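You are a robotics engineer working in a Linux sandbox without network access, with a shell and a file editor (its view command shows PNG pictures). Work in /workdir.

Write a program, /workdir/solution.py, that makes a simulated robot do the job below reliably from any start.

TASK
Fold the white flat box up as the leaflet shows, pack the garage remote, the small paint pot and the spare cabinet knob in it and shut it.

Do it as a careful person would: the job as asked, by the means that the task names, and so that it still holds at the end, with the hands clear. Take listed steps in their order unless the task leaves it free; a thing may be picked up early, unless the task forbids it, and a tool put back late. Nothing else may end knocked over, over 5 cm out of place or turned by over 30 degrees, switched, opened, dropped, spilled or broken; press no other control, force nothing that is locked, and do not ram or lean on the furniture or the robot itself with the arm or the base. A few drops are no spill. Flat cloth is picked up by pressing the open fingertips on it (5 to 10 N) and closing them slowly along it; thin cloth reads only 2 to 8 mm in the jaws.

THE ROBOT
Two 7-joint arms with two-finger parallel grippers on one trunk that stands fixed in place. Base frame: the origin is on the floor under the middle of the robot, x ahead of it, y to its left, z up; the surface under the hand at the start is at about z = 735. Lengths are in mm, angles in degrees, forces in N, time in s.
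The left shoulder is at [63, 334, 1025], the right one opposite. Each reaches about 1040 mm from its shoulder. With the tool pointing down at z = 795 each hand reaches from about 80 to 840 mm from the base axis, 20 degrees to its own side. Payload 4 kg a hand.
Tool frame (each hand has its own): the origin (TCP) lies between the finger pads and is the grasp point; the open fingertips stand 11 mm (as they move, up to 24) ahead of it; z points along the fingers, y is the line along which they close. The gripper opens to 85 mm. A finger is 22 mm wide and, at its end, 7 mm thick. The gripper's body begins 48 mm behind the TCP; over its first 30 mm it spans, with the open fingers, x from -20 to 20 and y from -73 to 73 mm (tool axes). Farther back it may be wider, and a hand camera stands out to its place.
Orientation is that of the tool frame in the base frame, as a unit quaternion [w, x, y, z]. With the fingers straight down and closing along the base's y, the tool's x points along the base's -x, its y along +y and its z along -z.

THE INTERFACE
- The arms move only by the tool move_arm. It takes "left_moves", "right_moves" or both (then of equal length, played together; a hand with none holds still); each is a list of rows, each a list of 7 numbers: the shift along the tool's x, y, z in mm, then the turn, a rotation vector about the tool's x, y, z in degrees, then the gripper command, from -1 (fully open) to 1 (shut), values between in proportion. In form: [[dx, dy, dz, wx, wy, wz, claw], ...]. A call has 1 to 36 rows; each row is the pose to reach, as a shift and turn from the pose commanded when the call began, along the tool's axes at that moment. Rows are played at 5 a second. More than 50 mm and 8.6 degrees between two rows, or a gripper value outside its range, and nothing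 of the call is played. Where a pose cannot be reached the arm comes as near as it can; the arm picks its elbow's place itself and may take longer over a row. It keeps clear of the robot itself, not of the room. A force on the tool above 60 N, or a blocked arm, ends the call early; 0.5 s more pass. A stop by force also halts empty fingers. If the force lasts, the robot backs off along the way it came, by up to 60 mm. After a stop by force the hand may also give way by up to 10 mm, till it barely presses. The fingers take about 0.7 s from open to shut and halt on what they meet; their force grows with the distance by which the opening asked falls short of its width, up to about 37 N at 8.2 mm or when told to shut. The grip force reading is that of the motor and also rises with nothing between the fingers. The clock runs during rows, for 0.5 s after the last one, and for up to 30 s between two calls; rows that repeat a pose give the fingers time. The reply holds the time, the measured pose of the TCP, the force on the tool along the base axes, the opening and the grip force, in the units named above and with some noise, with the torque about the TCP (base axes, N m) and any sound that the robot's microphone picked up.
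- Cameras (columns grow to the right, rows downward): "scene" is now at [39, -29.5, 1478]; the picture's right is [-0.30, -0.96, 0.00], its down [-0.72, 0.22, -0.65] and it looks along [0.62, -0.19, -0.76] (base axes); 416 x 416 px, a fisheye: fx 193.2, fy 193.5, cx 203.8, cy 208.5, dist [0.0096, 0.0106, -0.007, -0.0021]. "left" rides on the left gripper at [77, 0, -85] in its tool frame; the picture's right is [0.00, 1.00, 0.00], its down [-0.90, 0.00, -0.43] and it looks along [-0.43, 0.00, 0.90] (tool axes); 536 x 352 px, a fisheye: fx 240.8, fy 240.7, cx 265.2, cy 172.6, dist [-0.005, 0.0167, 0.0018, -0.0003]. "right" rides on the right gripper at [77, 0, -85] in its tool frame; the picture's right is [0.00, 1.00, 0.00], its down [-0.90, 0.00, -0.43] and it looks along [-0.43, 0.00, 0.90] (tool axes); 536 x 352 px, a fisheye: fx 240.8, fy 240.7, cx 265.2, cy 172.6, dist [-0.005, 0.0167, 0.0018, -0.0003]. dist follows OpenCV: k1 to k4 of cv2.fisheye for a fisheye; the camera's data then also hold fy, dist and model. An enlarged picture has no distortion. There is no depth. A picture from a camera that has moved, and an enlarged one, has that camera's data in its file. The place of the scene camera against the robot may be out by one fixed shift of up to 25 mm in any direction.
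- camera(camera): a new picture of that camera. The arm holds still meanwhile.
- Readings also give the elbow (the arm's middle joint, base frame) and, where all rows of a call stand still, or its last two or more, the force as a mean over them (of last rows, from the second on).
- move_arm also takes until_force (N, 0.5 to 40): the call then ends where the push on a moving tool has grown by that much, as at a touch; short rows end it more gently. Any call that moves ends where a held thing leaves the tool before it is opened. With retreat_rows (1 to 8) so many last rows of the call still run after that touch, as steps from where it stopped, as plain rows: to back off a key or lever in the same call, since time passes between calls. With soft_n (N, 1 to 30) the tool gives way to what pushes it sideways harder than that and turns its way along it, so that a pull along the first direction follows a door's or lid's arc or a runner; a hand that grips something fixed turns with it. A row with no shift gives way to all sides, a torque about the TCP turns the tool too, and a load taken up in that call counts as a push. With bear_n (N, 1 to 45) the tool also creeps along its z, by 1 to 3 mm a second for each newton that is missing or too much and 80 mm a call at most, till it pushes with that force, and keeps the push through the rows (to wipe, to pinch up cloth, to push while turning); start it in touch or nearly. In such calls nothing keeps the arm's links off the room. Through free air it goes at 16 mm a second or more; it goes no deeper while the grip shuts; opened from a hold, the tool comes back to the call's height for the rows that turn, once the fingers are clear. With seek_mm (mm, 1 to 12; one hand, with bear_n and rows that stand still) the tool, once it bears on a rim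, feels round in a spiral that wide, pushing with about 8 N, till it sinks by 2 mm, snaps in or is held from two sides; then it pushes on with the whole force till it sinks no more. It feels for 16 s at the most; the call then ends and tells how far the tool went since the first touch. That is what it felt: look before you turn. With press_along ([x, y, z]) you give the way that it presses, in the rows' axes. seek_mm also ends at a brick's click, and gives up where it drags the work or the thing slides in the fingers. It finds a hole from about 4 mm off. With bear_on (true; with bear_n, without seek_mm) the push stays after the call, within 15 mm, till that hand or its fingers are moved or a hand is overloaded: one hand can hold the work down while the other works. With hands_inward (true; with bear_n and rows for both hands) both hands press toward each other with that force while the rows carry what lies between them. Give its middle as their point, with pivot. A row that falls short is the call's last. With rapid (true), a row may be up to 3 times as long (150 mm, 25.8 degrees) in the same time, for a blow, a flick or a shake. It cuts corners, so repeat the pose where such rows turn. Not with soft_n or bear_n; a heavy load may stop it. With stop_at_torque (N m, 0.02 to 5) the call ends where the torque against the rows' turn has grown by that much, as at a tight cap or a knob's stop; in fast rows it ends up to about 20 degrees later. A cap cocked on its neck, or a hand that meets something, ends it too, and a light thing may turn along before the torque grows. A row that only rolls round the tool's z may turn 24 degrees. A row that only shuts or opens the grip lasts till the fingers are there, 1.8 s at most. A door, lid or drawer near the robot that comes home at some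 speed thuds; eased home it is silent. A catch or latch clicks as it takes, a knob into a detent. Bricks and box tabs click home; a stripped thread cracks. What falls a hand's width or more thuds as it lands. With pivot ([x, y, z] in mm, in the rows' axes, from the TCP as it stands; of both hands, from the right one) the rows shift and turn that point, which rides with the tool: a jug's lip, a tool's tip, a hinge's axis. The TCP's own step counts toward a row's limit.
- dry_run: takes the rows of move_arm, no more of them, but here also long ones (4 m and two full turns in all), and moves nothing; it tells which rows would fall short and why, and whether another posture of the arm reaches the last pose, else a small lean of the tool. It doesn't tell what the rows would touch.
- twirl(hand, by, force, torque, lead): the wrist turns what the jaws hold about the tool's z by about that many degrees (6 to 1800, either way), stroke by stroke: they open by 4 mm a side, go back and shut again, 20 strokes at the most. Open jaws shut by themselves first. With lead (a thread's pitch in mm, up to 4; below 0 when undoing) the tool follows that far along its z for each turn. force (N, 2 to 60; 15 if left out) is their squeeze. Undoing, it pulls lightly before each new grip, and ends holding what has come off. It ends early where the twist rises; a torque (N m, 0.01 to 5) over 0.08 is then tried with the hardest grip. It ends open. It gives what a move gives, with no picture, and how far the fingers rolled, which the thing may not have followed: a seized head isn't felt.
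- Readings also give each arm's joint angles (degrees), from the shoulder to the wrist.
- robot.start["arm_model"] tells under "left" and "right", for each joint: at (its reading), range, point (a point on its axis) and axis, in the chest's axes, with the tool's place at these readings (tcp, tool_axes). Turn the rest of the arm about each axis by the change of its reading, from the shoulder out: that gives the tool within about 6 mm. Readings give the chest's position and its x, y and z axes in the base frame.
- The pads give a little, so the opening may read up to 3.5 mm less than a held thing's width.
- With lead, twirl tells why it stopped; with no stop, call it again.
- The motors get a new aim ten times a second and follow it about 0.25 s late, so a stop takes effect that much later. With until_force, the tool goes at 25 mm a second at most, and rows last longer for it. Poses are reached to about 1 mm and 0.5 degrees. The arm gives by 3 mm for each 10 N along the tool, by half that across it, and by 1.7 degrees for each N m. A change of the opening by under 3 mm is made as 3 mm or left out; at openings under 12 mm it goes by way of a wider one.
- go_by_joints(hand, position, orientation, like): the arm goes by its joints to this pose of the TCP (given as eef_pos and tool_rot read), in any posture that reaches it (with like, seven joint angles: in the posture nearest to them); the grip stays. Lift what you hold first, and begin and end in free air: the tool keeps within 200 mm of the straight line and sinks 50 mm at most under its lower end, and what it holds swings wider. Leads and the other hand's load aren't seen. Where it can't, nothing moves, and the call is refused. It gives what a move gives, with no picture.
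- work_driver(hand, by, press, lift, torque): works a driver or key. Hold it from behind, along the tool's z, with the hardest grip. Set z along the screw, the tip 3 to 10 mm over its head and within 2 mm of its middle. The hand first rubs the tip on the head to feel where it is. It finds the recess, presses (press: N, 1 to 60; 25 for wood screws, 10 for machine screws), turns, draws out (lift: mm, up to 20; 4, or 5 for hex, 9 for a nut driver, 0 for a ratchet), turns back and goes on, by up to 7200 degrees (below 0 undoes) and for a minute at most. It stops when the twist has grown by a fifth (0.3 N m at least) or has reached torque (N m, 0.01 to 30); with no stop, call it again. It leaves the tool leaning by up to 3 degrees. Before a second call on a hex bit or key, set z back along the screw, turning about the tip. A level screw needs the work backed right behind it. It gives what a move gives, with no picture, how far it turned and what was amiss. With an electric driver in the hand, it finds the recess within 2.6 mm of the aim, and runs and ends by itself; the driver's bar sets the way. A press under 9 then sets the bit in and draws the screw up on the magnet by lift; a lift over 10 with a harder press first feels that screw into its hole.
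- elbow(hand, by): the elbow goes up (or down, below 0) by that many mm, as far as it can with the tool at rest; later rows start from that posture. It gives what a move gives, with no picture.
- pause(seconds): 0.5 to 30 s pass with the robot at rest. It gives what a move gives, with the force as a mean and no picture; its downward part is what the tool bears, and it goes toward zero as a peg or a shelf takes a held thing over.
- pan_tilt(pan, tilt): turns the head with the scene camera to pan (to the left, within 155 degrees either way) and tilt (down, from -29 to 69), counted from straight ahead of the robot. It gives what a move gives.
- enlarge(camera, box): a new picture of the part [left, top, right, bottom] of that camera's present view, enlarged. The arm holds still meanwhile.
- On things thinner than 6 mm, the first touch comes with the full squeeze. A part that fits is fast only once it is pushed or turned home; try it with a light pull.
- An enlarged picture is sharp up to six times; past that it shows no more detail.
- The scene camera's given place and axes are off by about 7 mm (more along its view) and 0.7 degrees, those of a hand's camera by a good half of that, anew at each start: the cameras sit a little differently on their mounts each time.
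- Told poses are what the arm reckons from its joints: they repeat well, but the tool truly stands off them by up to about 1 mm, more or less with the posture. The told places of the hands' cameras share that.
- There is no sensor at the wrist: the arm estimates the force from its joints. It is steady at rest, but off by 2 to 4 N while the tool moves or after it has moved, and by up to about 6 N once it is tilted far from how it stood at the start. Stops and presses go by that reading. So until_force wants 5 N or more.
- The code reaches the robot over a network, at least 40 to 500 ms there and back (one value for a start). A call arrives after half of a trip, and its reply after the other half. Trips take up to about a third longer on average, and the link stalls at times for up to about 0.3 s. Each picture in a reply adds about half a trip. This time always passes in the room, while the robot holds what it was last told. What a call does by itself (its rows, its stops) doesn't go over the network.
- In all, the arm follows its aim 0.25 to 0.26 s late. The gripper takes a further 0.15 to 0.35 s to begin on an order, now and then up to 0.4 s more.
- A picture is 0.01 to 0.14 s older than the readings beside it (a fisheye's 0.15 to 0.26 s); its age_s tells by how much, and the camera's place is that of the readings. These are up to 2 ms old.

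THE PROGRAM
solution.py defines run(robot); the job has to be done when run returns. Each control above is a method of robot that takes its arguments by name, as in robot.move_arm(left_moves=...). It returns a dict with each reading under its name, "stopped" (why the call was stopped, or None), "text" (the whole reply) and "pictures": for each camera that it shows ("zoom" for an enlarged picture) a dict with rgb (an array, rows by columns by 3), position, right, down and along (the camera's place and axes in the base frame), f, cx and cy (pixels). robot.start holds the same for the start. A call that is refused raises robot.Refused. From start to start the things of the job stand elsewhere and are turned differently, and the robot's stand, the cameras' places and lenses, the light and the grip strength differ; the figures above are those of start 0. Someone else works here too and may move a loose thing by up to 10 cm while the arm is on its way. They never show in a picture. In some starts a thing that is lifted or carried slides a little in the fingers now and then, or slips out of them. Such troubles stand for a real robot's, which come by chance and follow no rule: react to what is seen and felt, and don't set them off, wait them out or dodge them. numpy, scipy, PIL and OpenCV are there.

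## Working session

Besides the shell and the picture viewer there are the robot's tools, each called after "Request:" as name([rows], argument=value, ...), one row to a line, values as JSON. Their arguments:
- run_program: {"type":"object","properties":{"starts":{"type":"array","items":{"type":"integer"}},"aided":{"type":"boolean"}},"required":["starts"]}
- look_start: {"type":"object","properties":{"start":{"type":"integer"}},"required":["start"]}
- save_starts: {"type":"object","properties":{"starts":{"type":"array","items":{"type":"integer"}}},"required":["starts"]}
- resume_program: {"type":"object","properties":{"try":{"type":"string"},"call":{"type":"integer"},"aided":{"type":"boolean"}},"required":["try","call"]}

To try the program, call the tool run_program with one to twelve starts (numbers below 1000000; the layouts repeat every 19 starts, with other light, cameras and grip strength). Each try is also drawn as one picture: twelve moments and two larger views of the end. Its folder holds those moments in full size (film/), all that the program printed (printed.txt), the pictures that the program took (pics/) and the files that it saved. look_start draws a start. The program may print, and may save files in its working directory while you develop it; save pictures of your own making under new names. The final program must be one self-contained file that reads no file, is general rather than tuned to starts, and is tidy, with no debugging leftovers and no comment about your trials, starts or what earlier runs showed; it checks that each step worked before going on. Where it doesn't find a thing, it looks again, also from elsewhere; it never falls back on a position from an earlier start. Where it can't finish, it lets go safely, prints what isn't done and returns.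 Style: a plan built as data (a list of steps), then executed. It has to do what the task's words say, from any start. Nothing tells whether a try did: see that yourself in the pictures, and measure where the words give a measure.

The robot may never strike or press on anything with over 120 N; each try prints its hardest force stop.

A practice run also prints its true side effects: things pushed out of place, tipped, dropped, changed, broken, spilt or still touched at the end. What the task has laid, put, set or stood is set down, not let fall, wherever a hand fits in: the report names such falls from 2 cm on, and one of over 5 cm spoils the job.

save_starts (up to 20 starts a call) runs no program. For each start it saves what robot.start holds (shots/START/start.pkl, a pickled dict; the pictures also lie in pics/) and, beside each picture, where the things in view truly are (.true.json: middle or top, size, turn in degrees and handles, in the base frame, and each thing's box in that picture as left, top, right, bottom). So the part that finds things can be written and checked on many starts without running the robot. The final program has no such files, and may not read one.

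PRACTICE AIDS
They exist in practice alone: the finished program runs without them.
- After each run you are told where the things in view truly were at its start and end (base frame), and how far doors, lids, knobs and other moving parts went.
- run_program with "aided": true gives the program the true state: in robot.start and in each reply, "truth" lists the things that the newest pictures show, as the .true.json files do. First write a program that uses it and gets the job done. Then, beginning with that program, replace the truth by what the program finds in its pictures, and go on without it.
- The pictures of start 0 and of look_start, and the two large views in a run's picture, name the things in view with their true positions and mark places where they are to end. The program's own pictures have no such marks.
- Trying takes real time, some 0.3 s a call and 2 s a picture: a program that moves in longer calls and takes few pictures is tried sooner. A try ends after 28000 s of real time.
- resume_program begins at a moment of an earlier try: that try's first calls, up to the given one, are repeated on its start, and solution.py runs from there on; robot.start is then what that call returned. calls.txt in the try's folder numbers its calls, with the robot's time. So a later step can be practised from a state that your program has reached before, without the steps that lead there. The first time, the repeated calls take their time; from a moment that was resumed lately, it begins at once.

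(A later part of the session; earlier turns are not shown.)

View /workdir/v/a.png

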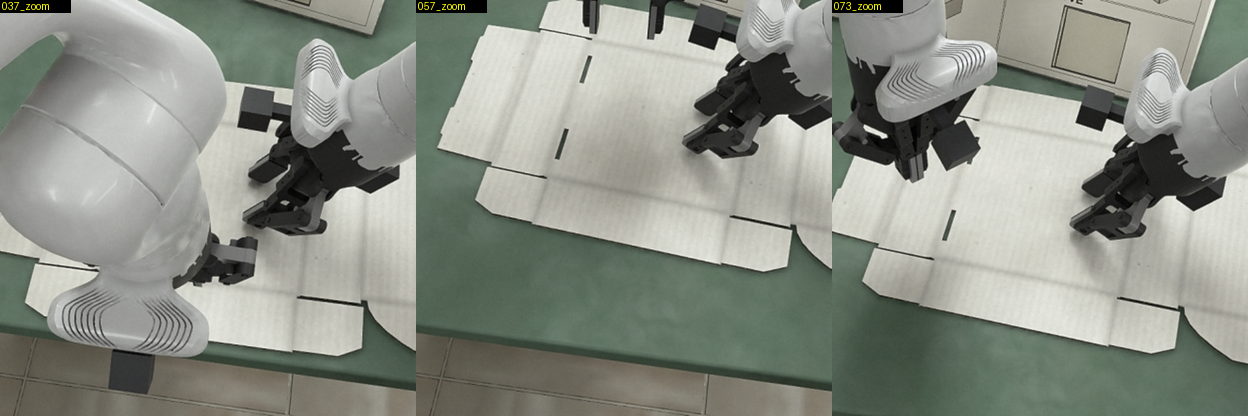

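```bash
cd /workdir && ls && cat lib.py && cat e3.py && cat mk.sh last.sh
```

```text
arm.py
dev.py
e1.py
e2.py
e3.py
keypts.json
last.sh
lib.py
mk.sh
mont.py
pics
runs
shots
solution.py
start0
true_poses.npy
v
import numpy as np, json, pickle, cv2, re
from scipy.spatial.transform import Rotation as Rot
A=np.array
RESUME=None
_log=open('log.txt','a')
def log(*a):
    print(*a,file=_log); _log.flush()
def unit(v):
    v=np.asarray(v,float); return v/np.linalg.norm(v)
def rot(axis,deg):
    return Rot.from_rotvec(unit(axis)*np.radians(deg)).as_matrix()
X,Y,Z=np.eye(3)
def sind(a): return np.sin(np.radians(a))
def cosd(a): return np.cos(np.radians(a))
def tipz(gap):
    return 11+np.sqrt(57.5**2-(gap/2-5.5)**2)-44.0
def down(cam_deg, lean=0, lean_dir=0):
    """Tool pointing down, camera toward azimuth cam_deg, wrist leaning toward azimuth lean_dir."""
    x=A([cosd(cam_deg),sind(cam_deg),0]); z=-Z
    R=np.c_[x,np.cross(z,x),z]
    return rot([-sind(lean_dir),cosd(lean_dir),0],lean)@R
class Pose:
    def __init__(s,p,R,gap): s.p=A(p,float); s.R=R; s.gap=float(gap)
    def shifted(s,d): return Pose(s.p+A(d),s.R,s.gap)
    def grip(s,g): return Pose(s.p,s.R,g)
def between(a,b,t):
    w=Rot.from_matrix(a.R.T@b.R).as_rotvec()
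    return Pose(a.p+(b.p-a.p)*t,a.R@Rot.from_rotvec(w*t).as_matrix(),a.gap+(b.gap-a.gap)*t)
def nsteps(a,b,mm,deg):
    return max(1,int(np.ceil(max(np.linalg.norm(b.p-a.p)/mm,np.degrees(Rot.from_matrix(a.R.T@b.R).magnitude())/deg)-1e-6)))
class Rig:
    def __init__(s,robot):
        s.robot=robot; s.r=robot.start; s.cmd={}; s.n=0; s.T={}
        for h in ('left','right'): s.cmd[h]=s.meas(h)
        s.note(s.r,0); s.hist={}; s.keep={}
        if RESUME:
            s.n=RESUME['n']; s.keep=RESUME.get('keep',{})
            for h in ('left','right'): p,R,gp=RESUME[h]; s.cmd[h]=Pose(p,A(R),gp)
    def save(s):
        s.hist[s.n]={'n':s.n,'keep':dict(s.keep),**{h:[c.p.tolist(),c.R.tolist(),c.gap] for h,c in s.cmd.items()}}
        with open('state.jsonl','a') as f: f.write(json.dumps(s.hist[s.n])+'\n')
    def meas(s,h):
        q=s.r[h+'_tool_rot']
        return Pose(s.r[h+'_eef_pos'],Rot.from_quat([*q[1:],q[0]]).as_matrix(),min(85,max(0,s.r[h+'_finger_gap'])))
    def force(s,h): return A(s.r[h+'_contact_force'])
    def note(s,r,k=1):
        s.n+=k
        if 'left_eef_pos' in r: s.r=r
        s.fresh=set()
        for t in r.get('truth') or []:
            n=t['name'].replace('white flat box ','').replace('white flat ','')
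            s.T[n]=t; s.fresh.add(n)
        return r
    def call(s,name,**kw):
        s.save()
        return s.note(getattr(s.robot,name)(**kw))
    def sync(s,h):
        m=s.meas(h); s.cmd[h]=Pose(m.p,m.R,s.cmd[h].gap)
    def rows(s,h,poses):
        c=s.cmd[h]
        return [[*map(float,c.R.T@(q.p-c.p)),*map(float,Rot.from_matrix(c.R.T@q.R).as_rotvec(degrees=True)),float(np.clip(1-q.gap/42.5,-1,1))] for q in poses]
    def move(s,left=None,right=None,mm=40,deg=8,**kw):
        way={h:(w if isinstance(w,list) else [w]) for h,w in (('left',left),('right',right)) if w is not None}
        n=max(map(len,way.values()))
        dense={h:[] for h in way}; last={h:s.cmd[h] for h in way}
        for i in range(n):
            nxt={h:w[min(i,len(w)-1)] for h,w in way.items()}
            k=max(nsteps(last[h],nxt[h],mm,deg) for h in way)
            for h in way: dense[h]+=[between(last[h],nxt[h],(j+1)/k) for j in range(k)]
            last=nxt
        N=len(next(iter(dense.values()))); i=0
        while i<N:
            part={h:d[i:i+36] for h,d in dense.items()}
            r=s.call('move_arm',**{h+'_moves':s.rows(h,d) for h,d in part.items()},**kw)
            for h,d in part.items(): s.cmd[h]=d[-1]
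            ex=s.extra(r)
            if ex: log('   #',s.n,ex)
            if r['stopped']:
                was=dict(s.cmd)
                for h in s.cmd: s.sync(h)
                if 'left the tool' in r['text']:
                    k=i+int(re.search(r'row (\d+)',r['text']).group(1))
                    rest={h:dense[h][min(k,N-1):] if h in dense else [was[h]] for h in s.cmd}
                    return s.move(**rest,mm=mm,deg=deg,**kw)
                return r
            if 'short by' in r['text']:
                for h in dense:
                    if h+' hand out of reach' in r['text'] or len(dense)>1: s.sync(h)
                return r
            i+=36
        return r
    def posture(s,h,P,like):
        q=Rot.from_matrix(P.R).as_quat()
        r=s.call('go_by_joints',hand=h,position=P.p.tolist(),orientation=[float(q[3]),*map(float,q[:3])],like=like)
        s.sync(h); ex=s.extra(r)
        if ex: log('   #',s.n,ex)
    def extra(s,r):
        skip=('t:','left_','right_','chest','head pan','left joints allow','right joints allow')
        return ' | '.join(l for l in r['text'].split('\n') if not l.startswith(skip))
    def pic(s,cam,box=None):
        r=s.call('camera',camera=cam) if box is None else s.call('enlarge',camera=cam,box=[int(b) for b in box])
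        return r['pictures'][cam if box is None else 'zoom']
def project(cam,P):
    d=np.asarray(P,float)-cam['position']
    x,y,z=d@cam['right'],d@cam['down'],d@cam['along']
    if cam.get('model')=='fisheye':
        r=np.hypot(x,y)+1e-9; t=np.arctan2(r,z); k=cam['dist']; t2=t*t
        g=t*(1+t2*(k[0]+t2*(k[1]+t2*(k[2]+t2*k[3]))))/r
    else: g=1/np.maximum(z,1e-6)
    return np.stack([cam['cx']+cam['f']*x*g,cam['cy']+cam.get('fy',cam['f'])*y*g],-1)
class Frame:
    def __init__(s,x,y,th,z=735.): s.o=A([x,y,z],float); s.th=th; s.R=rot(Z,th)
    def pt(s,p): return s.o+A(p,float)@s.R.T
    def loc(s,p): return (A(p,float)-s.o)@s.R
    def tip(s,p,R,gap=0,at=(0,0,0)):
        """Pose that puts the point `at` (tool axes, from the middle of the fingertips' end) at p."""
        R=s.R@R
        return Pose(s.pt(p)-R@(A(at)+Z*tipz(gap)),R,gap)
SH={'left side':'Ls','right side':'Rs','left front ear':'Lf','right front ear':'Rf','left back ear':'Lb','right back ear':'Rb','front wall':'FW','wall top':'WT','inner wall':'IW','back wall':'BW','lid':'Lid','lid flap':'Fl','left lid wing':'Lw','right lid wing':'Rw'}
_seen={}
def fmt(v,d=1): return ','.join(f'{x:.{d}f}' for x in v)
def status(g,B,tag='',hands='',tip=False):
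    o=f"[{g.n}] {tag}"
    for h in ('left','right'):
        if h[0] not in hands: continue
        m=g.meas(h); e=(m.p-g.cmd[h].p)@B.R
        o+=f" {h[0].upper()}:"+(f"tip({fmt(B.loc(m.p+m.R@Z*tipz(m.gap)))}) g{m.gap} " if tip else '')+f"e({fmt(e)}) F({fmt(g.force(h)@B.R)})"
    for k,v in SH.items():
        if k in g.fresh:
            a=round(g.T[k]['now'])
            if a!=_seen.get(k,0): o+=f" {v}={a}"; _seen[k]=a
    if 'box' in g.fresh:
        b=g.T['box']; t=f" box({fmt(b['centre'],0)}) y{b['yaw']:.0f} t{b['tilt']}"
        if t!=_seen.get('box'): o+=t; _seen['box']=t
    log(o)
def zoom_at(g,cam,c,P,half):
    u,v=project(c,P)
    hy=half*(1 if cam=='scene' else 352/536)
    return g.pic(cam,[u-half,v-hy,u+half,v+hy])
def true_frame(start):
    p=np.load('/workdir/true_poses.npy')[start]
    return Frame(p[0],p[1],np.degrees(p[2]))
def sub(B,x,y,deg):
    p=B.pt([x,y,0]); return Frame(p[0],p[1],B.th+deg,p[2])
def boxframe(g,B=None):
    """dev: box frame from the truth"""
    b=g.T['box']; th=b['yaw']%360-180
    ds=[]
    for n,t in g.T.items():
        if n in g.fresh and n in ('front wall','back wall'): ds.append((A(t['pivot'][:2]),1 if n=='front wall' else -1))
    if len(ds)==2:
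        d=sum(p*s for p,s in ds); t2=np.degrees(np.arctan2(-d[0],d[1])); th=(th+t2)/2
    return Frame(*b['centre'][:2],th)
def go(g,h,w,**kw): return g.move(**{h:w},**kw)
def tip_of(g,h,at=(0,0,0)):
    m=g.meas(h); return m.p+m.R@(A(at)+Z*tipz(g.cmd[h].gap))
def lowest(R,gap):
    """Height of the fingertips' middle above their lowest corner."""
    return 11*abs(R[2,0])+(gap/2+6.5)*abs(R[2,1])
def hold(g,h,B,xy,R,gap=0,newtons=32,against=(0,0),z=2.8,via=70):
    z0=z+lowest(R,gap)
    go(g,h,B.tip([*xy,via],R,gap)); go(g,h,B.tip([*xy,z0+4],R,gap),mm=15); f0=g.force(h)
    go(g,h,B.tip([*xy,z0-3],R,gap),mm=3)
    want=B.R@A([*against,newtons])
    for i in range(3):
        miss=want-(g.force(h)-f0)
        if i and np.abs(miss).max()<2: break
        go(g,h,g.cmd[h].shifted(-miss*A([.6,.6,.47])),mm=4)
    log(f'   hold {h} F',fmt((g.force(h)-f0)@B.R),'e',fmt((g.meas(h).p-g.cmd[h].p)@B.R))
def unhold(g,h,up=70):
    m=g.meas(h); c=g.cmd[h]
    go(g,h,[Pose(m.p+Z*2,c.R,c.gap)],mm=5); go(g,h,[Pose(m.p+Z*up,c.R,c.gap)],mm=25)
class Edge:
    """Finger poses at a panel's edge; frame E has its origin under the hinge and x toward the blank's middle."""
    def __init__(s,E,L,flip=False,first=1,gap=46,y=0): s.E=E; s.L=L; s.flip=flip; s.first=first; s.gap=gap; s.b=gap/2+6; s.y=y
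    def at(s,f): return (11,-f*s.first*s.b,0) if s.flip else (-11,f*s.first*s.b,0)
    def pose(s,x,z,yaw=0,roll=0,lean=0,f=0):
        R=rot(Z,yaw*s.first)@rot(X,roll*s.first)@down(0 if s.flip else 180,lean,180)
        return s.E.tip([x,s.y+f*s.first*s.b,z],R,s.gap,s.at(f))
    def arc(s,a,d=14,lean=None,L=None):
        L=L or s.L
        lean=np.clip(75-a,-15,20) if lean is None else lean
        m=max(a,90-lean)
        return s.pose(-L*cosd(a)-1.4*sind(a)+d*cosd(m),1.4+L*sind(a)-1.4*cosd(a)-d*sind(m),0,0,lean,0)
def catch(g,h,e,push=11):
    P=e.pose; L=e.L
    go(g,h,P(-L-8,70,-5,0,1,1)); go(g,h,P(-L-8,5,-5,0,1,1),mm=20); go(g,h,[P(-L-8,-1,-5,0,1,1),P(-L-5,-1,-5,0,1,1)],mm=3); f0=g.force(h)
    x=-L+6
    for i in range(3):
        go(g,h,P(x,-1,-5,0,1,1),mm=3); F=-((g.force(h)-f0)@e.E.R)[0]
        edge=e.E.loc(tip_of(g,h,e.at(1)))
        log(f'   press x{x+L:.1f} F{F:.1f} edge',fmt(edge+[L,0,0]))
        if F>push-1.5: break
        x+=(push-F)*1.1
    go(g,h,[P(x,5,-5,3,1,1),P(x,10,-5,7,3,1),P(x,10,0,7,3,1),P(x,3,4,7,3,-1)],mm=3,deg=3)
    log('   caught F',fmt((g.force(h)-f0)@e.E.R),'e',fmt((g.meas(h).p-g.cmd[h].p)@e.E.R))
    return x
def raise_panel(g,h,e,x,top,d=14):
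    P=e.pose; k=e.L/53.6
    w=[P(x+dx*k,z*k,4*(1-i/7),7*(1-i/7),lean,-1) for i,(dx,z,lean) in enumerate(((0,8,8),(1,13,14),(2,18,20),(4,23,20),(7,27,20),(10,30,20),(13,33,20)))]
    go(g,h,w+[e.arc(a,d) for a in range(70,top+1,5)],mm=6)

def drag(g,B,T,pl=(0,60),pr=(0,-250)):
    RL=down(200,15,90); RR=down(160,15,270)
    P=lambda F,xy,R,z: Frame(*F.pt([*xy,0])[:2],0).tip([0,0,z+lowest(R,0)],R,0)
    g.move(left=P(B,pl,RL,60),right=P(B,pr,RR,60)); g.move(left=P(B,pl,RL,7),right=P(B,pr,RR,7),mm=15)
    g.move(left=P(B,pl,RL,-1.5),right=P(B,pr,RR,-1.5),mm=3)
    Fs=[Frame(*(B.o+(T.o-B.o)*t)[:2],B.th+(T.th-B.th)*t) for t in np.linspace(0,1,7)[1:]]
    g.move(left=[P(F,pl,RL,-1.5) for F in Fs],right=[P(F,pr,RR,-1.5) for F in Fs],mm=10); status(g,B,'dragged','lr')
    ml,mr=g.meas('left'),g.meas('right')
    g.move(left=[Pose(ml.p+Z*k,RL,0) for k in (2,60)],right=[Pose(mr.p+Z*k,RR,0) for k in (2,60)],mm=15)
def ear_pose(B,sx,sy,e,R,z=20,r=38):
    d=A([-sx*sind(e),sy*cosd(e),0]); n=A([sx*cosd(e),sy*sind(e),0])
    w=11*abs(n@R[:,0])+7*abs(n@R[:,1])
    return B.tip(A([sx*86.4,sy*88.2,z])+r*d+(1.4+w)*n,R,0)
def sides(g,sc):
    B=boxframe(g); hold(g,'right',B,(0,-40),down(90,30,270),40,32,(-4,0))
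    for sx,e in ((-1,Edge(sub(B,-86.4,0,0),53.6,first=-1,y=20)),(1,None)):
        if e is None:
            B=boxframe(g); g.move(right=g.cmd['right'].shifted(B.R@A([-6,0,0]))); B=boxframe(g)
            e=Edge(sub(B,86.4,0,180),53.6,flip=True,first=1,y=-20)
        g.move(left=e.pose(-60,100))
        x=catch(g,'left',e); status(g,B,'caught')
        raise_panel(g,'left',e,x,170); status(g,B,'over','lr'); g.call('pause',seconds=20); status(g,B,'held')
        g.move(left=[e.arc(a) for a in range(150,55,-10)],mm=12); status(g,B,'released','r')
        g.move(left=g.cmd['left'].shifted([0,0,70])); zoom_at(g,'scene',sc,B.pt([0,0,20]),45); status(g,B,'up')
def run(robot):
    g=Rig(robot); B=boxframe(g)
    g.call('pan_tilt',pan=8,tilt=58)
    sc=g.pic('scene')
    g.posture('left',Pose([420,230,980],down(180),85),[-10,30,-30,80,15,80,150])
    g.posture('right',Pose([420,-200,980],down(180),85),[0,25,-30,80,15,80,145])
    log(g.r['left_joint angles'],g.r['right_joint angles'])
    drag(g,B,Frame(410,60,0)); g.pic('scene'); status(g,B,'after drag')
    g.move(left=B.tip([-70,150,120],down(180),46))
    sides(g,sc); log('sides done',g.n)
    B=boxframe(g); R=down(225)
    g.move(left=ear_pose(B,-1,1,-50,R,90)); g.move(left=ear_pose(B,-1,1,-50,R),mm=15); e0=-40
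    for top in (90,120,140,160):
        g.move(left=[ear_pose(B,-1,1,e,R) for e in range(e0,top+1,10)],mm=8); status(g,B,f'ear {top}','l')
        g.move(left=[ear_pose(B,-1,1,e,R) for e in range(top,top-91,-10)],mm=8); status(g,B,f'   rel'); e0=top-90
    g.move(left=g.cmd['left'].shifted([0,0,70])); zoom_at(g,'scene',sc,B.pt([0,0,20]),45); g.save()
#!/bin/bash
cd /workdir
cat lib.py $1 > solution.py
if [ -n "$2" ]; then python3 - $2 $3 <<'P'
import sys,json,glob
d=glob.glob(f'runs/{sys.argv[1]}*')[0]
st=[json.loads(l) for l in open(d+'/state.jsonl')]
st=[s for s in st if s['n']==int(sys.argv[2])][-1]
open('solution.py','a').write(f'\nRESUME={st!r}\n')
P
fi
#!/bin/bash
ls -d /workdir/runs/* | sort -V | tail -${1:-1} | head -1
```

View /workdir/start0/pics/000_scene.png

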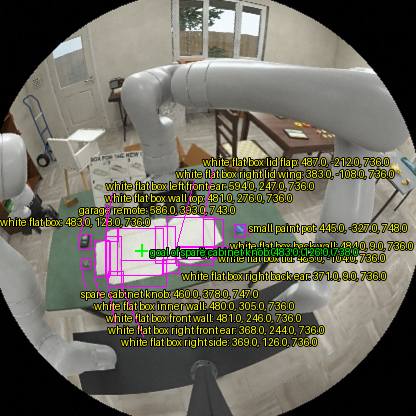

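```bash
cd /workdir && ls runs v shots/0 shots/0/* pics | head -80; python3 -c "
import json
t=json.load(open([__import__('glob').glob('shots/0/**/*scene*.true.json',recursive=True)][0][0]))
for x in (t if isinstance(t,list) else t.get('things',t)): print(json.dumps(x)[:600])
"
```

```text
shots/0/start.pkl

pics:

runs:
002_start4
003_start0
004_start0
005_start0
006_start0
007_start0
008_start0
009_start0
010_start0
011_start0
012_start0
013_start0
014_start0
015_start0

shots/0:
pics
start.pkl

shots/0/pics:
000_left.json
000_left.png
000_left.true.json
000_right.json
000_right.png
000_right.true.json
000_scene.json
000_scene.png
000_scene.true.json

v:
a.png
all_left.png
all_right.png
all_scene.png
{"name": "white flat box", "centre": [483.0, 128.0, 736.0], "size": [173.0, 183.0, 3.0], "yaw": -179.0, "tilt": 0, "foot_top_z": [735.0, 738.0], "box": [117, 228, 163, 275]}
{"name": "garage remote", "centre": [586.0, 393.0, 743.0], "size": [42.0, 70.0, 17.0], "yaw": -97.0, "tilt": 0, "foot_top_z": [735.0, 752.0], "box": [79, 234, 91, 249]}
{"name": "white flat box inside", "top": [483.0, 126.0, 738.0], "size": [146.0, 146.0], "yaw": -179.0}
{"name": "small paint pot", "centre": [445.0, -327.0, 748.0], "size": [48.0, 47.0, 26.0], "yaw": 23.0, "tilt": 0, "foot_top_z": [735.0, 761.0], "box": [234, 224, 245, 236]}
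{"name": "spare cabinet knob", "centre": [460.0, 378.0, 747.0], "size": [30.0, 30.0, 25.0], "yaw": -33.0, "tilt": 0, "foot_top_z": [735.0, 760.0], "box": [81, 258, 90, 268]}
{"name": "white flat box inner wall", "centre": [480.0, 305.0, 736.0], "handles": [[480.0, 323.0, 736.0]], "moves": "turns", "axis": [1.0, 0.01, 0.0], "pivot": [481.0, 279.0, 736.0], "now": -0.0, "shut_open": [90.0, 0.0], "box": [94, 240, 109, 277]}
{"name": "white flat box wall top", "centre": [481.0, 276.0, 736.0], "moves": "turns", "axis": [1.0, 0.01, 0.0], "pivot": [481.0, 272.0, 736.0], "now": -0.0, "shut_open": [90.0, 0.0], "box": [105, 241, 110, 274]}
{"name": "white flat box front wall", "centre": [481.0, 246.0, 736.0], "moves": "turns", "axis": [1.0, 0.01, 0.0], "pivot": [482.0, 219.0, 736.0], "now": -0.0, "shut_open": [90.0, 0.0], "box": [106, 236, 121, 275]}
{"name": "white flat box left front ear", "centre": [594.0, 247.0, 736.0], "handles": [[583.0, 269.0, 736.0]], "moves": "turns", "axis": [1.0, 0.01, 0.0], "pivot": [595.0, 217.0, 736.0], "now": -0.0, "shut_open": [90.0, 0.0], "box": [106, 228, 118, 241]}
{"name": "white flat box right front ear", "centre": [368.0, 244.0, 736.0], "handles": [[372.0, 267.0, 736.0]], "moves": "turns", "axis": [1.0, 0.01, 0.0], "pivot": [368.0, 214.0, 736.0], "now": -0.0, "shut_open": [90.0, 0.0], "box": [108, 271, 123, 286]}
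{"name": "white flat box right back ear", "centre": [371.0, 9.0, 736.0], "handles": [[376.0, -14.0, 736.0]], "moves": "turns", "axis": [-1.0, -0.01, 0.0], "pivot": [370.0, 38.0, 736.0], "now": 0.0, "shut_open": [90.0, 0.0], "box": [162, 259, 178, 273]}
{"name": "white flat box right lid wing", "centre": [383.0, -108.0, 736.0], "handles": [[367.0, -121.0, 736.0]], "moves": "turns", "axis": [-0.01, 1.0, 0.0], "pivot": [403.0, -105.0, 736.0], "now": 0.0, "shut_open": [90.0, 0.0], "box": [176, 247, 213, 265]}
{"name": "white flat box back wall", "centre": [484.0, 9.0, 736.0], "moves": "turns", "axis": [-1.0, -0.01, 0.0], "pivot": [484.0, 36.0, 736.0], "now": -0.0, "shut_open": [90.0, 0.0], "box": [155, 226, 175, 263]}
{"name": "white flat box lid", "centre": [485.0, -104.0, 736.0], "moves": "turns", "axis": [-1.0, -0.01, 0.0], "pivot": [484.0, -17.0, 736.0], "now": 0.0, "shut_open": [90.0, 0.0], "box": [167, 217, 214, 259]}
{"name": "white flat box right side", "centre": [369.0, 126.0, 736.0], "moves": "turns", "axis": [-0.01, 1.0, 0.0], "pivot": [396.0, 127.0, 736.0], "now": 0.0, "shut_open": [90.0, 0.0], "box": [121, 260, 166, 286]}
{"name": "white flat box lid flap", "centre": [487.0, -212.0, 736.0], "handles": [[487.0, -227.0, 736.0]], "moves": "turns", "axis": [-1.0, -0.01, 0.0], "pivot": [486.0, -190.0, 736.0], "now": 0.0, "shut_open": [90.0, 0.0], "box": [203, 219, 223, 246]}
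```

```bash
cd /workdir && cat dev.py arm.py mont.py; D=$(./last.sh); echo $D; cat $D/log.txt; python3 -c "
import numpy as np
print(np.round(np.load('true_poses.npy')*[1,1,57.3]))"
```

```text
import os
_c=os.getcwd(); os.chdir('/tmp')
exec(open('/workdir/lib.py').read())
os.chdir(_c)
from PIL import Image
def loadpic(f):
    c=json.load(open(f[:-4]+'.json'))
    for k in ('position','right','down','along','dist'):
        if k in c: c[k]=A(c[k])
    c['rgb']=A(Image.open(f).convert('RGB')); return c
def rectify(c,B,x0,x1,y0,y1,z,s):
    yy,xx=np.meshgrid(np.arange(y0,y1,1/s),np.arange(x0,x1,1/s))
    uv=project(c,B.pt(np.stack([xx,yy,0*xx+z],-1))).astype(np.float32)
    return cv2.remap(c['rgb'],uv[...,0],uv[...,1],cv2.INTER_CUBIC)
from dev import *
AM=pickle.load(open('/workdir/shots/0/start.pkl','rb'))['arm_model']
def fk(h,q):
    m=AM[h]; R=np.eye(3); t=np.zeros(3); pts=[];axs=[]
    for i in range(7):
        p=R@A(m['point'][i])+t; a=R@unit(m['axis'][i]); pts.append(p); axs.append(a)
        Q=rot(a,q[i]-m['at'][i]) if abs(q[i]-m['at'][i])>1e-9 else np.eye(3)
        R=Q@R; t=Q@(t-p)+p
    o=A([0,0,1024.9])
    return R@A(m['tcp'])+t+o,R@A(m['tool_axes']).T,A(pts)+o,A(axs)
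def ik(h,P,q0):
    q=A(q0,float)
    for it in range(60):
        p,R,pts,ax=fk(h,q)
        e=np.r_[P.p-p,200*Rot.from_matrix(P.R@R.T).as_rotvec()]
        if np.abs(e).max()<0.2: break
        J=np.r_[np.cross(ax,p-pts).T,200*ax.T]
        d=np.degrees(J.T@np.linalg.solve(J@J.T+100*np.eye(6),e))
        q+=d*min(1,10/np.abs(d).max())
    return q,pts
if __name__=='__main__':
    d=pickle.load(open('shots/5/start.pkl','rb'))
    for h in ('left','right'): print(fk(h,d[h+'_joint angles'])[0],d[h+'_eef_pos'])
    for s in range(19):
        d=pickle.load(open(f'shots/{s}/start.pkl','rb')); print(s,d['left_joint angles'],d['right_joint angles'])
import sys,glob
from PIL import Image,ImageDraw
# usage: mont.py cols scale files...
n=int(sys.argv[1]);sc=float(sys.argv[2]);fs=sys.argv[3:]
ims=[Image.open(f).convert('RGB') for f in fs]
w=int(max(i.width for i in ims)*sc);h=int(max(i.height for i in ims)*sc)
M=Image.new('RGB',(w*n,h*((len(ims)+n-1)//n)))
for i,(f,im) in enumerate(zip(fs,ims)):
    im=im.resize((int(im.width*sc),int(im.height*sc)),Image.LANCZOS)
    d=ImageDraw.Draw(im);d.rectangle([0,0,70,12],fill='black');d.text((2,0),f.split('/')[-1][:-4],fill='yellow')
    M.paste(im,(w*(i%n),h*(i//n)))
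M.save('/workdir/v/a.png')
/workdir/runs/015_start0
[-12.5, 16.5, -35.3, 103.4, 10.5, 63.5, 153.3] [-12.5, 19.3, -42.4, 101.8, 14.3, 64.6, 145.5]
[8] dragged L:e(2.3,0.9,2.8) F(2.8,3.1,4.4) R:e(2.5,1.2,2.3) F(2.5,1.1,4.9) box(420,66,736) y-180 t0
[10] after drag box(420,66,737) y-180 t0
   hold right F -3.8,0.1,31.4 e 2.0,4.3,16.9
   press x6.0 F17.7 edge -5.6,-8.7,-0.5
   caught F -24.4,-5.3,-6.4 e -15.2,1.3,-3.8
[23] caught box(420,66,736) y-180 t0
[24] over L:e(0.4,0.7,0.3) F(-0.4,0.3,0.6) R:e(2.0,4.3,16.9) F(-3.8,-1.3,31.7)
[25] held
[26] released R:e(2.3,4.3,16.9) F(-3.7,-0.9,30.7)
[28] up
   # 30 stopped in row 7 (right hand): the held thing left the tool; the commanded pose is now the measured one
   # 31 stops so far: 1 | stopped in row 3 (left hand): the arm was blocked (hand on the other arm); the commanded pose is now the measured one
   # 32 stops so far: 1
   # 33 stops so far: 1
   # 34 stops so far: 1
   # 35 stops so far: 1
   press x6.0 F2.0 edge 3.6,7.3,3.0
   # 36 stops so far: 1
   press x15.9 F2.6 edge 13.5,7.7,2.9
   # 37 stops so far: 1
   press x25.1 F3.3 edge 22.5,8.0,3.0
   # 38 stops so far: 1
   caught F 1.8,1.9,-4.4 e 2.4,-1.6,0.3
[38] caught box(510,49,736) y175 t0
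   # 39 stops so far: 1
[39] over L:e(-1.9,0.4,0.7) F(0.8,0.5,-0.2) R:e(4.9,-0.5,-1.2) F(0.4,-0.6,5.5) box(511,50,736) y175 t0
[40] held box(511,49,736) y175 t0
   # 41 stops so far: 1
[41] released R:e(6.3,-1.9,-1.0) F(1.0,-0.2,4.5) box(512,48,736) y175 t0
   # 42 stops so far: 1
[43] up
sides done 43
   # 44 stops so far: 1
   # 45 stops so far: 1
   # 46 stops so far: 1
[46] ear 90 L:e(-4.3,-0.4,0.8) F(-0.7,0.9,-0.8)
   # 47 stops so far: 1
[47]    rel
   # 48 stops so far: 1
[48] ear 120 L:e(-3.8,0.0,1.3) F(-0.4,1.3,-1.2)
   # 49 stops so far: 1
[49]    rel
   # 50 stops so far: 1
[50] ear 140 L:e(-3.1,-1.0,1.5) F(1.2,1.6,-1.2)
   # 51 stops so far: 1
[51]    rel box(512,49,736) y175 t0
   # 52 stops so far: 1
[52] ear 160 L:e(-2.4,0.1,1.1) F(0.4,0.5,-0.8)
   # 53 stops so far: 1
[53]    rel
   # 54 stops so far: 1
[[483. 128.   1.]
 [480. 101.  -0.]
 [501. 171.   1.]
 [480. 173. -27.]
 [477. -38.  19.]
 [504.  -5.  -6.]
 [519.  78.  19.]
 [441. 190.  32.]
 [453. 175.   2.]
 [468. 171.  -1.]
 [437.  45. -10.]
 [382.  68.   5.]
 [433. 183.  -9.]
 [458.  96.  20.]
 [481.  73. -21.]
 [585.  58. -16.]
 [500.  71.  23.]
 [440.  -1. -32.]
 [452.  52. -18.]]
```

```bash
cd /workdir && python3 -c "
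import pickle
d=pickle.load(open('shots/0/start.pkl','rb'))
print(d['arm_model']['left']['range'],d['arm_model']['right']['range'])
print(d['text'][:1500])
"; cat e2.py | head -60; cat runs/014*/log.txt | head -30; cat runs/015*/calls.txt | head -20
```

```text
[[-175.0, 175.0], [-126.0, 126.0], [-175.0, 175.0], [2.0, 145.0], [-175.0, 175.0], [-117.0, 117.0], [-175.0, 175.0]] [[-175.0, 175.0], [-126.0, 126.0], [-175.0, 175.0], [2.0, 145.0], [-175.0, 175.0], [-117.0, 117.0], [-175.0, 175.0]]
t: 0.0
left_eef_pos: [481.0, 415.6, 998.8]
left_tool_rot: [0.0, 0.0, 1.0, 0.0]
left_contact_force: [0.0, 0.0, 0.0]
left_wrist_torque: [0.0, 0.0, 0.0]
left_finger_gap: 85.2
left_grip_force: 0.0
left_joint angles: [34.1, 31.8, 72.6, 93.9, -31.0, 77.6, -137.0]
left_elbow: [252.9, 211.0, 1379.0]
right_eef_pos: [374.6, -35.0, 1069.2]
right_tool_rot: [0.0, 0.0, 1.0, 0.0]
right_contact_force: [0.0, 0.0, 0.0]
right_wrist_torque: [0.0, 0.0, 0.0]
right_finger_gap: 85.2
right_grip_force: 0.0
right_joint angles: [38.0, 17.0, -6.9, 82.1, 2.0, 81.1, 135.1]
right_elbow: [159.0, -259.0, 1428.1]
chest position: [0.0, 0.1, 1024.9]
chest axes: [[1.0, 0.0, 0.0], [0.0, 1.0, 0.0], [0.0, 0.0, 1.0]]
head pan, tilt: [-17.2, 49.2]
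def run(robot):
    g=Rig(robot); B=Frame(482.58,127.52,0.69)
    g.call('pan_tilt',pan=10,tilt=55)
    sc=g.pic('scene')
    RL=down(90,30,45); RR=down(180,0,180)
    g.move(left=B.tip([30,60,60],RL),right=B.tip([-146,-30,60],RR,at=(-11,0,0)))
    g.move(left=B.tip([40,30,15],RL),mm=15)
    g.move(left=B.tip([40,30,-14],RL),mm=3)
    zoom_at(g,'scene',sc,B.pt([-100,0,20]),38)
    ang=lambda: g.T['right side']['now']
    def rep(tag,f0):
        F=(g.force('right')-f0)@B.R; a=ang()
        return f"{tag}:a{a:.0f} P{-F[0]*sind(a)-F[2]*cosd(a):.1f}"
    gap=46; b=gap/2+6
    def P(x,z,yaw,roll,lean,f):
        R=rot(Z,yaw)@rot(X,roll)@down(180,lean,180)
        return B.tip([x,-15+f*b,z],R,gap,(-11,f*b,0))
    g.move(right=P(-150,70,-5,0,1,1)); g.move(right=P(-146,10,-5,0,1,1),mm=20); g.move(right=P(-146,-0.3,-5,0,1,1),mm=3); f0=g.force('right')
    g.move(right=P(-126,-0.3,-5,0,1,1),mm=3); o=[rep('press',f0)]
    g.move(right=[P(-126,5,-5,3,1,1),P(-126,10,-5,7,3,1),P(-126,10,0,7,3,1),P(-126,3,4,7,3,-1)],mm=3,deg=3); o+=[rep('yaw4',f0)]
    g.move(right=[P(-126+dx,z,4,7,lean,-1) for dx,z,lean in ((0,8,8),(1,13,14),(2,18,20),(4,23,25),(7,28,25),(11,33,25),(16,37,25))],mm=5); o+=[rep('up',f0)]
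    log(' | '.join(o))
    B=Frame(*g.T['box']['centre'][:2],0.69)
    gap=20;b=16
    def arc(a,d=10,lean=None):
        lean=np.clip(75-a,-15,25) if lean is None else lean
        m=max(a,90-lean)
        return P(-86.4-53.6*cosd(a)-1.5*sind(a)+d*cosd(m),1.5+53.6*sind(a)-1.5*cosd(a)-d*sind(m),0,0,lean,0)
    a0=60
    for tgt in (110,130,150,170):
        o=[]
        for a in range(a0,tgt+1,10):
            g.move(right=[arc(a-5,15),arc(a,15)],mm=6); o+=[rep(f'{a}',f0)]
        log(' | '.join(o),g.T['box']['centre']); o=[]
        zoom_at(g,'scene',sc,B.pt([-100,0,20]),38)
        for a in range(tgt-15,35,-15):
            g.move(right=[arc(a+7,15),arc(a,15)],mm=10); o+=[rep(f'{a}',f0)]
            if ang()>a+10: break
        g.move(right=g.cmd['right'].shifted([-25,0,0])); o+=[rep('off',f0)]
        g.call('pause',seconds=10); o+=[rep('10s',f0)]
        a0=max(40,int(ang()/10)*10)
        log('   back',' | '.join(o),g.T['box']['centre'])
    zoom_at(g,'scene',sc,B.pt([-100,0,20]),38); g.save(); log(g.n)
   hold left F -3.8,0.5,31.4 e 1.2,-1.4,15.2
[9] held box(483,128,736) y-179 t0
   press x6.0 F7.7 edge 1.0,4.3,-0.3
   press x9.6 F10.8 edge 2.0,4.4,-0.3
   caught F -4.4,0.7,-4.0 e -3.3,-0.5,-1.7
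[15] caught Rs=8 box(486,128,736) y-179 t0
[16] over R:e(1.0,0.2,2.1) F(-2.8,-1.1,3.3) Rs=128 box(488,128,736) y-178 t0
[17] quick Rs=65
[18] again Rs=127
[19]   rel Rs=68
[20] again Rs=126
[21]   rel Rs=69
[24] held 60s Rs=126 box(489,128,736) y-178 t0
[25]   rel Rs=74
[26] 30s later
[27] 170 R:e(-2.2,1.4,12.0) F(-9.7,-3.8,20.5) Rs=147 Rf=-26 Rb=-26
   # 28 stopped in row 4 (right hand): the held thing left the tool; the commanded pose is now the measured one
[28]   rel Rs=116 Rf=-13 Rb=-13 box(490,128,736) y-178 t0
   hold left F 1.1,-0.0,29.8 e 8.9,-1.7,29.9
   # 38 right hand out of reach, approached as far as the arm can: row 6 (row 6: joint 4 at its end (1 is at the shoulder); short by 22.0 mm and 1.0 degrees)
   # 39 right hand out of reach, approached as far as the arm can: row 1 (row 1: joint 4 at its end (1 is at the shoulder); short by 13.0 mm and 1.0 degrees)
   # 40 right hand out of reach, approached as far as the arm can: row 4 (row 4: joint 4 at its end (1 is at the shoulder); short by 20.0 mm and 1.0 degrees)
   # 41 right hand out of reach, approached as far as the arm can: row 9 (row 9: joint 4 at its end (1 is at the shoulder); short by 4.0 mm and 0.0 degrees)
   press x6.0 F-1.3 edge 5.1,-4.1,2.5
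   press x19.6 F2.2 edge 17.3,-2.7,2.6
   press x29.3 F2.5 edge 27.1,-3.3,2.8
   caught F -0.3,-0.5,1.4 e 0.0,1.1,0.4
[45] caught Rs=81 box(491,128,736) y-178 t0
   # 46 right hand out of reach, approached as far as the arm can: row 3 (row 3: joint 4 at its end (1 is at the shoulder); short by 5.0 mm and 7.0 degrees)
[46] over R:e(0.0,0.0,0.0) F(-0.2,0.5,0.6)
1 1.4 s pan_tilt
2 1.6 s camera
3 17.2 s go_by_joints
4 20.4 s go_by_joints
5 22.6 s move_arm
6 24.1 s move_arm
7 25.4 s move_arm
8 28.6 s move_arm
9 30.3 s move_arm
10 30.5 s camera
11 32.2 s move_arm
12 34.7 s move_arm
13 36.2 s move_arm
14 37.5 s move_arm
15 39.6 s move_arm
16 40.5 s move_arm
17 41.4 s move_arm
18 44.3 s move_arm
19 45.3 s move_arm
20 46.9 s move_arm
```

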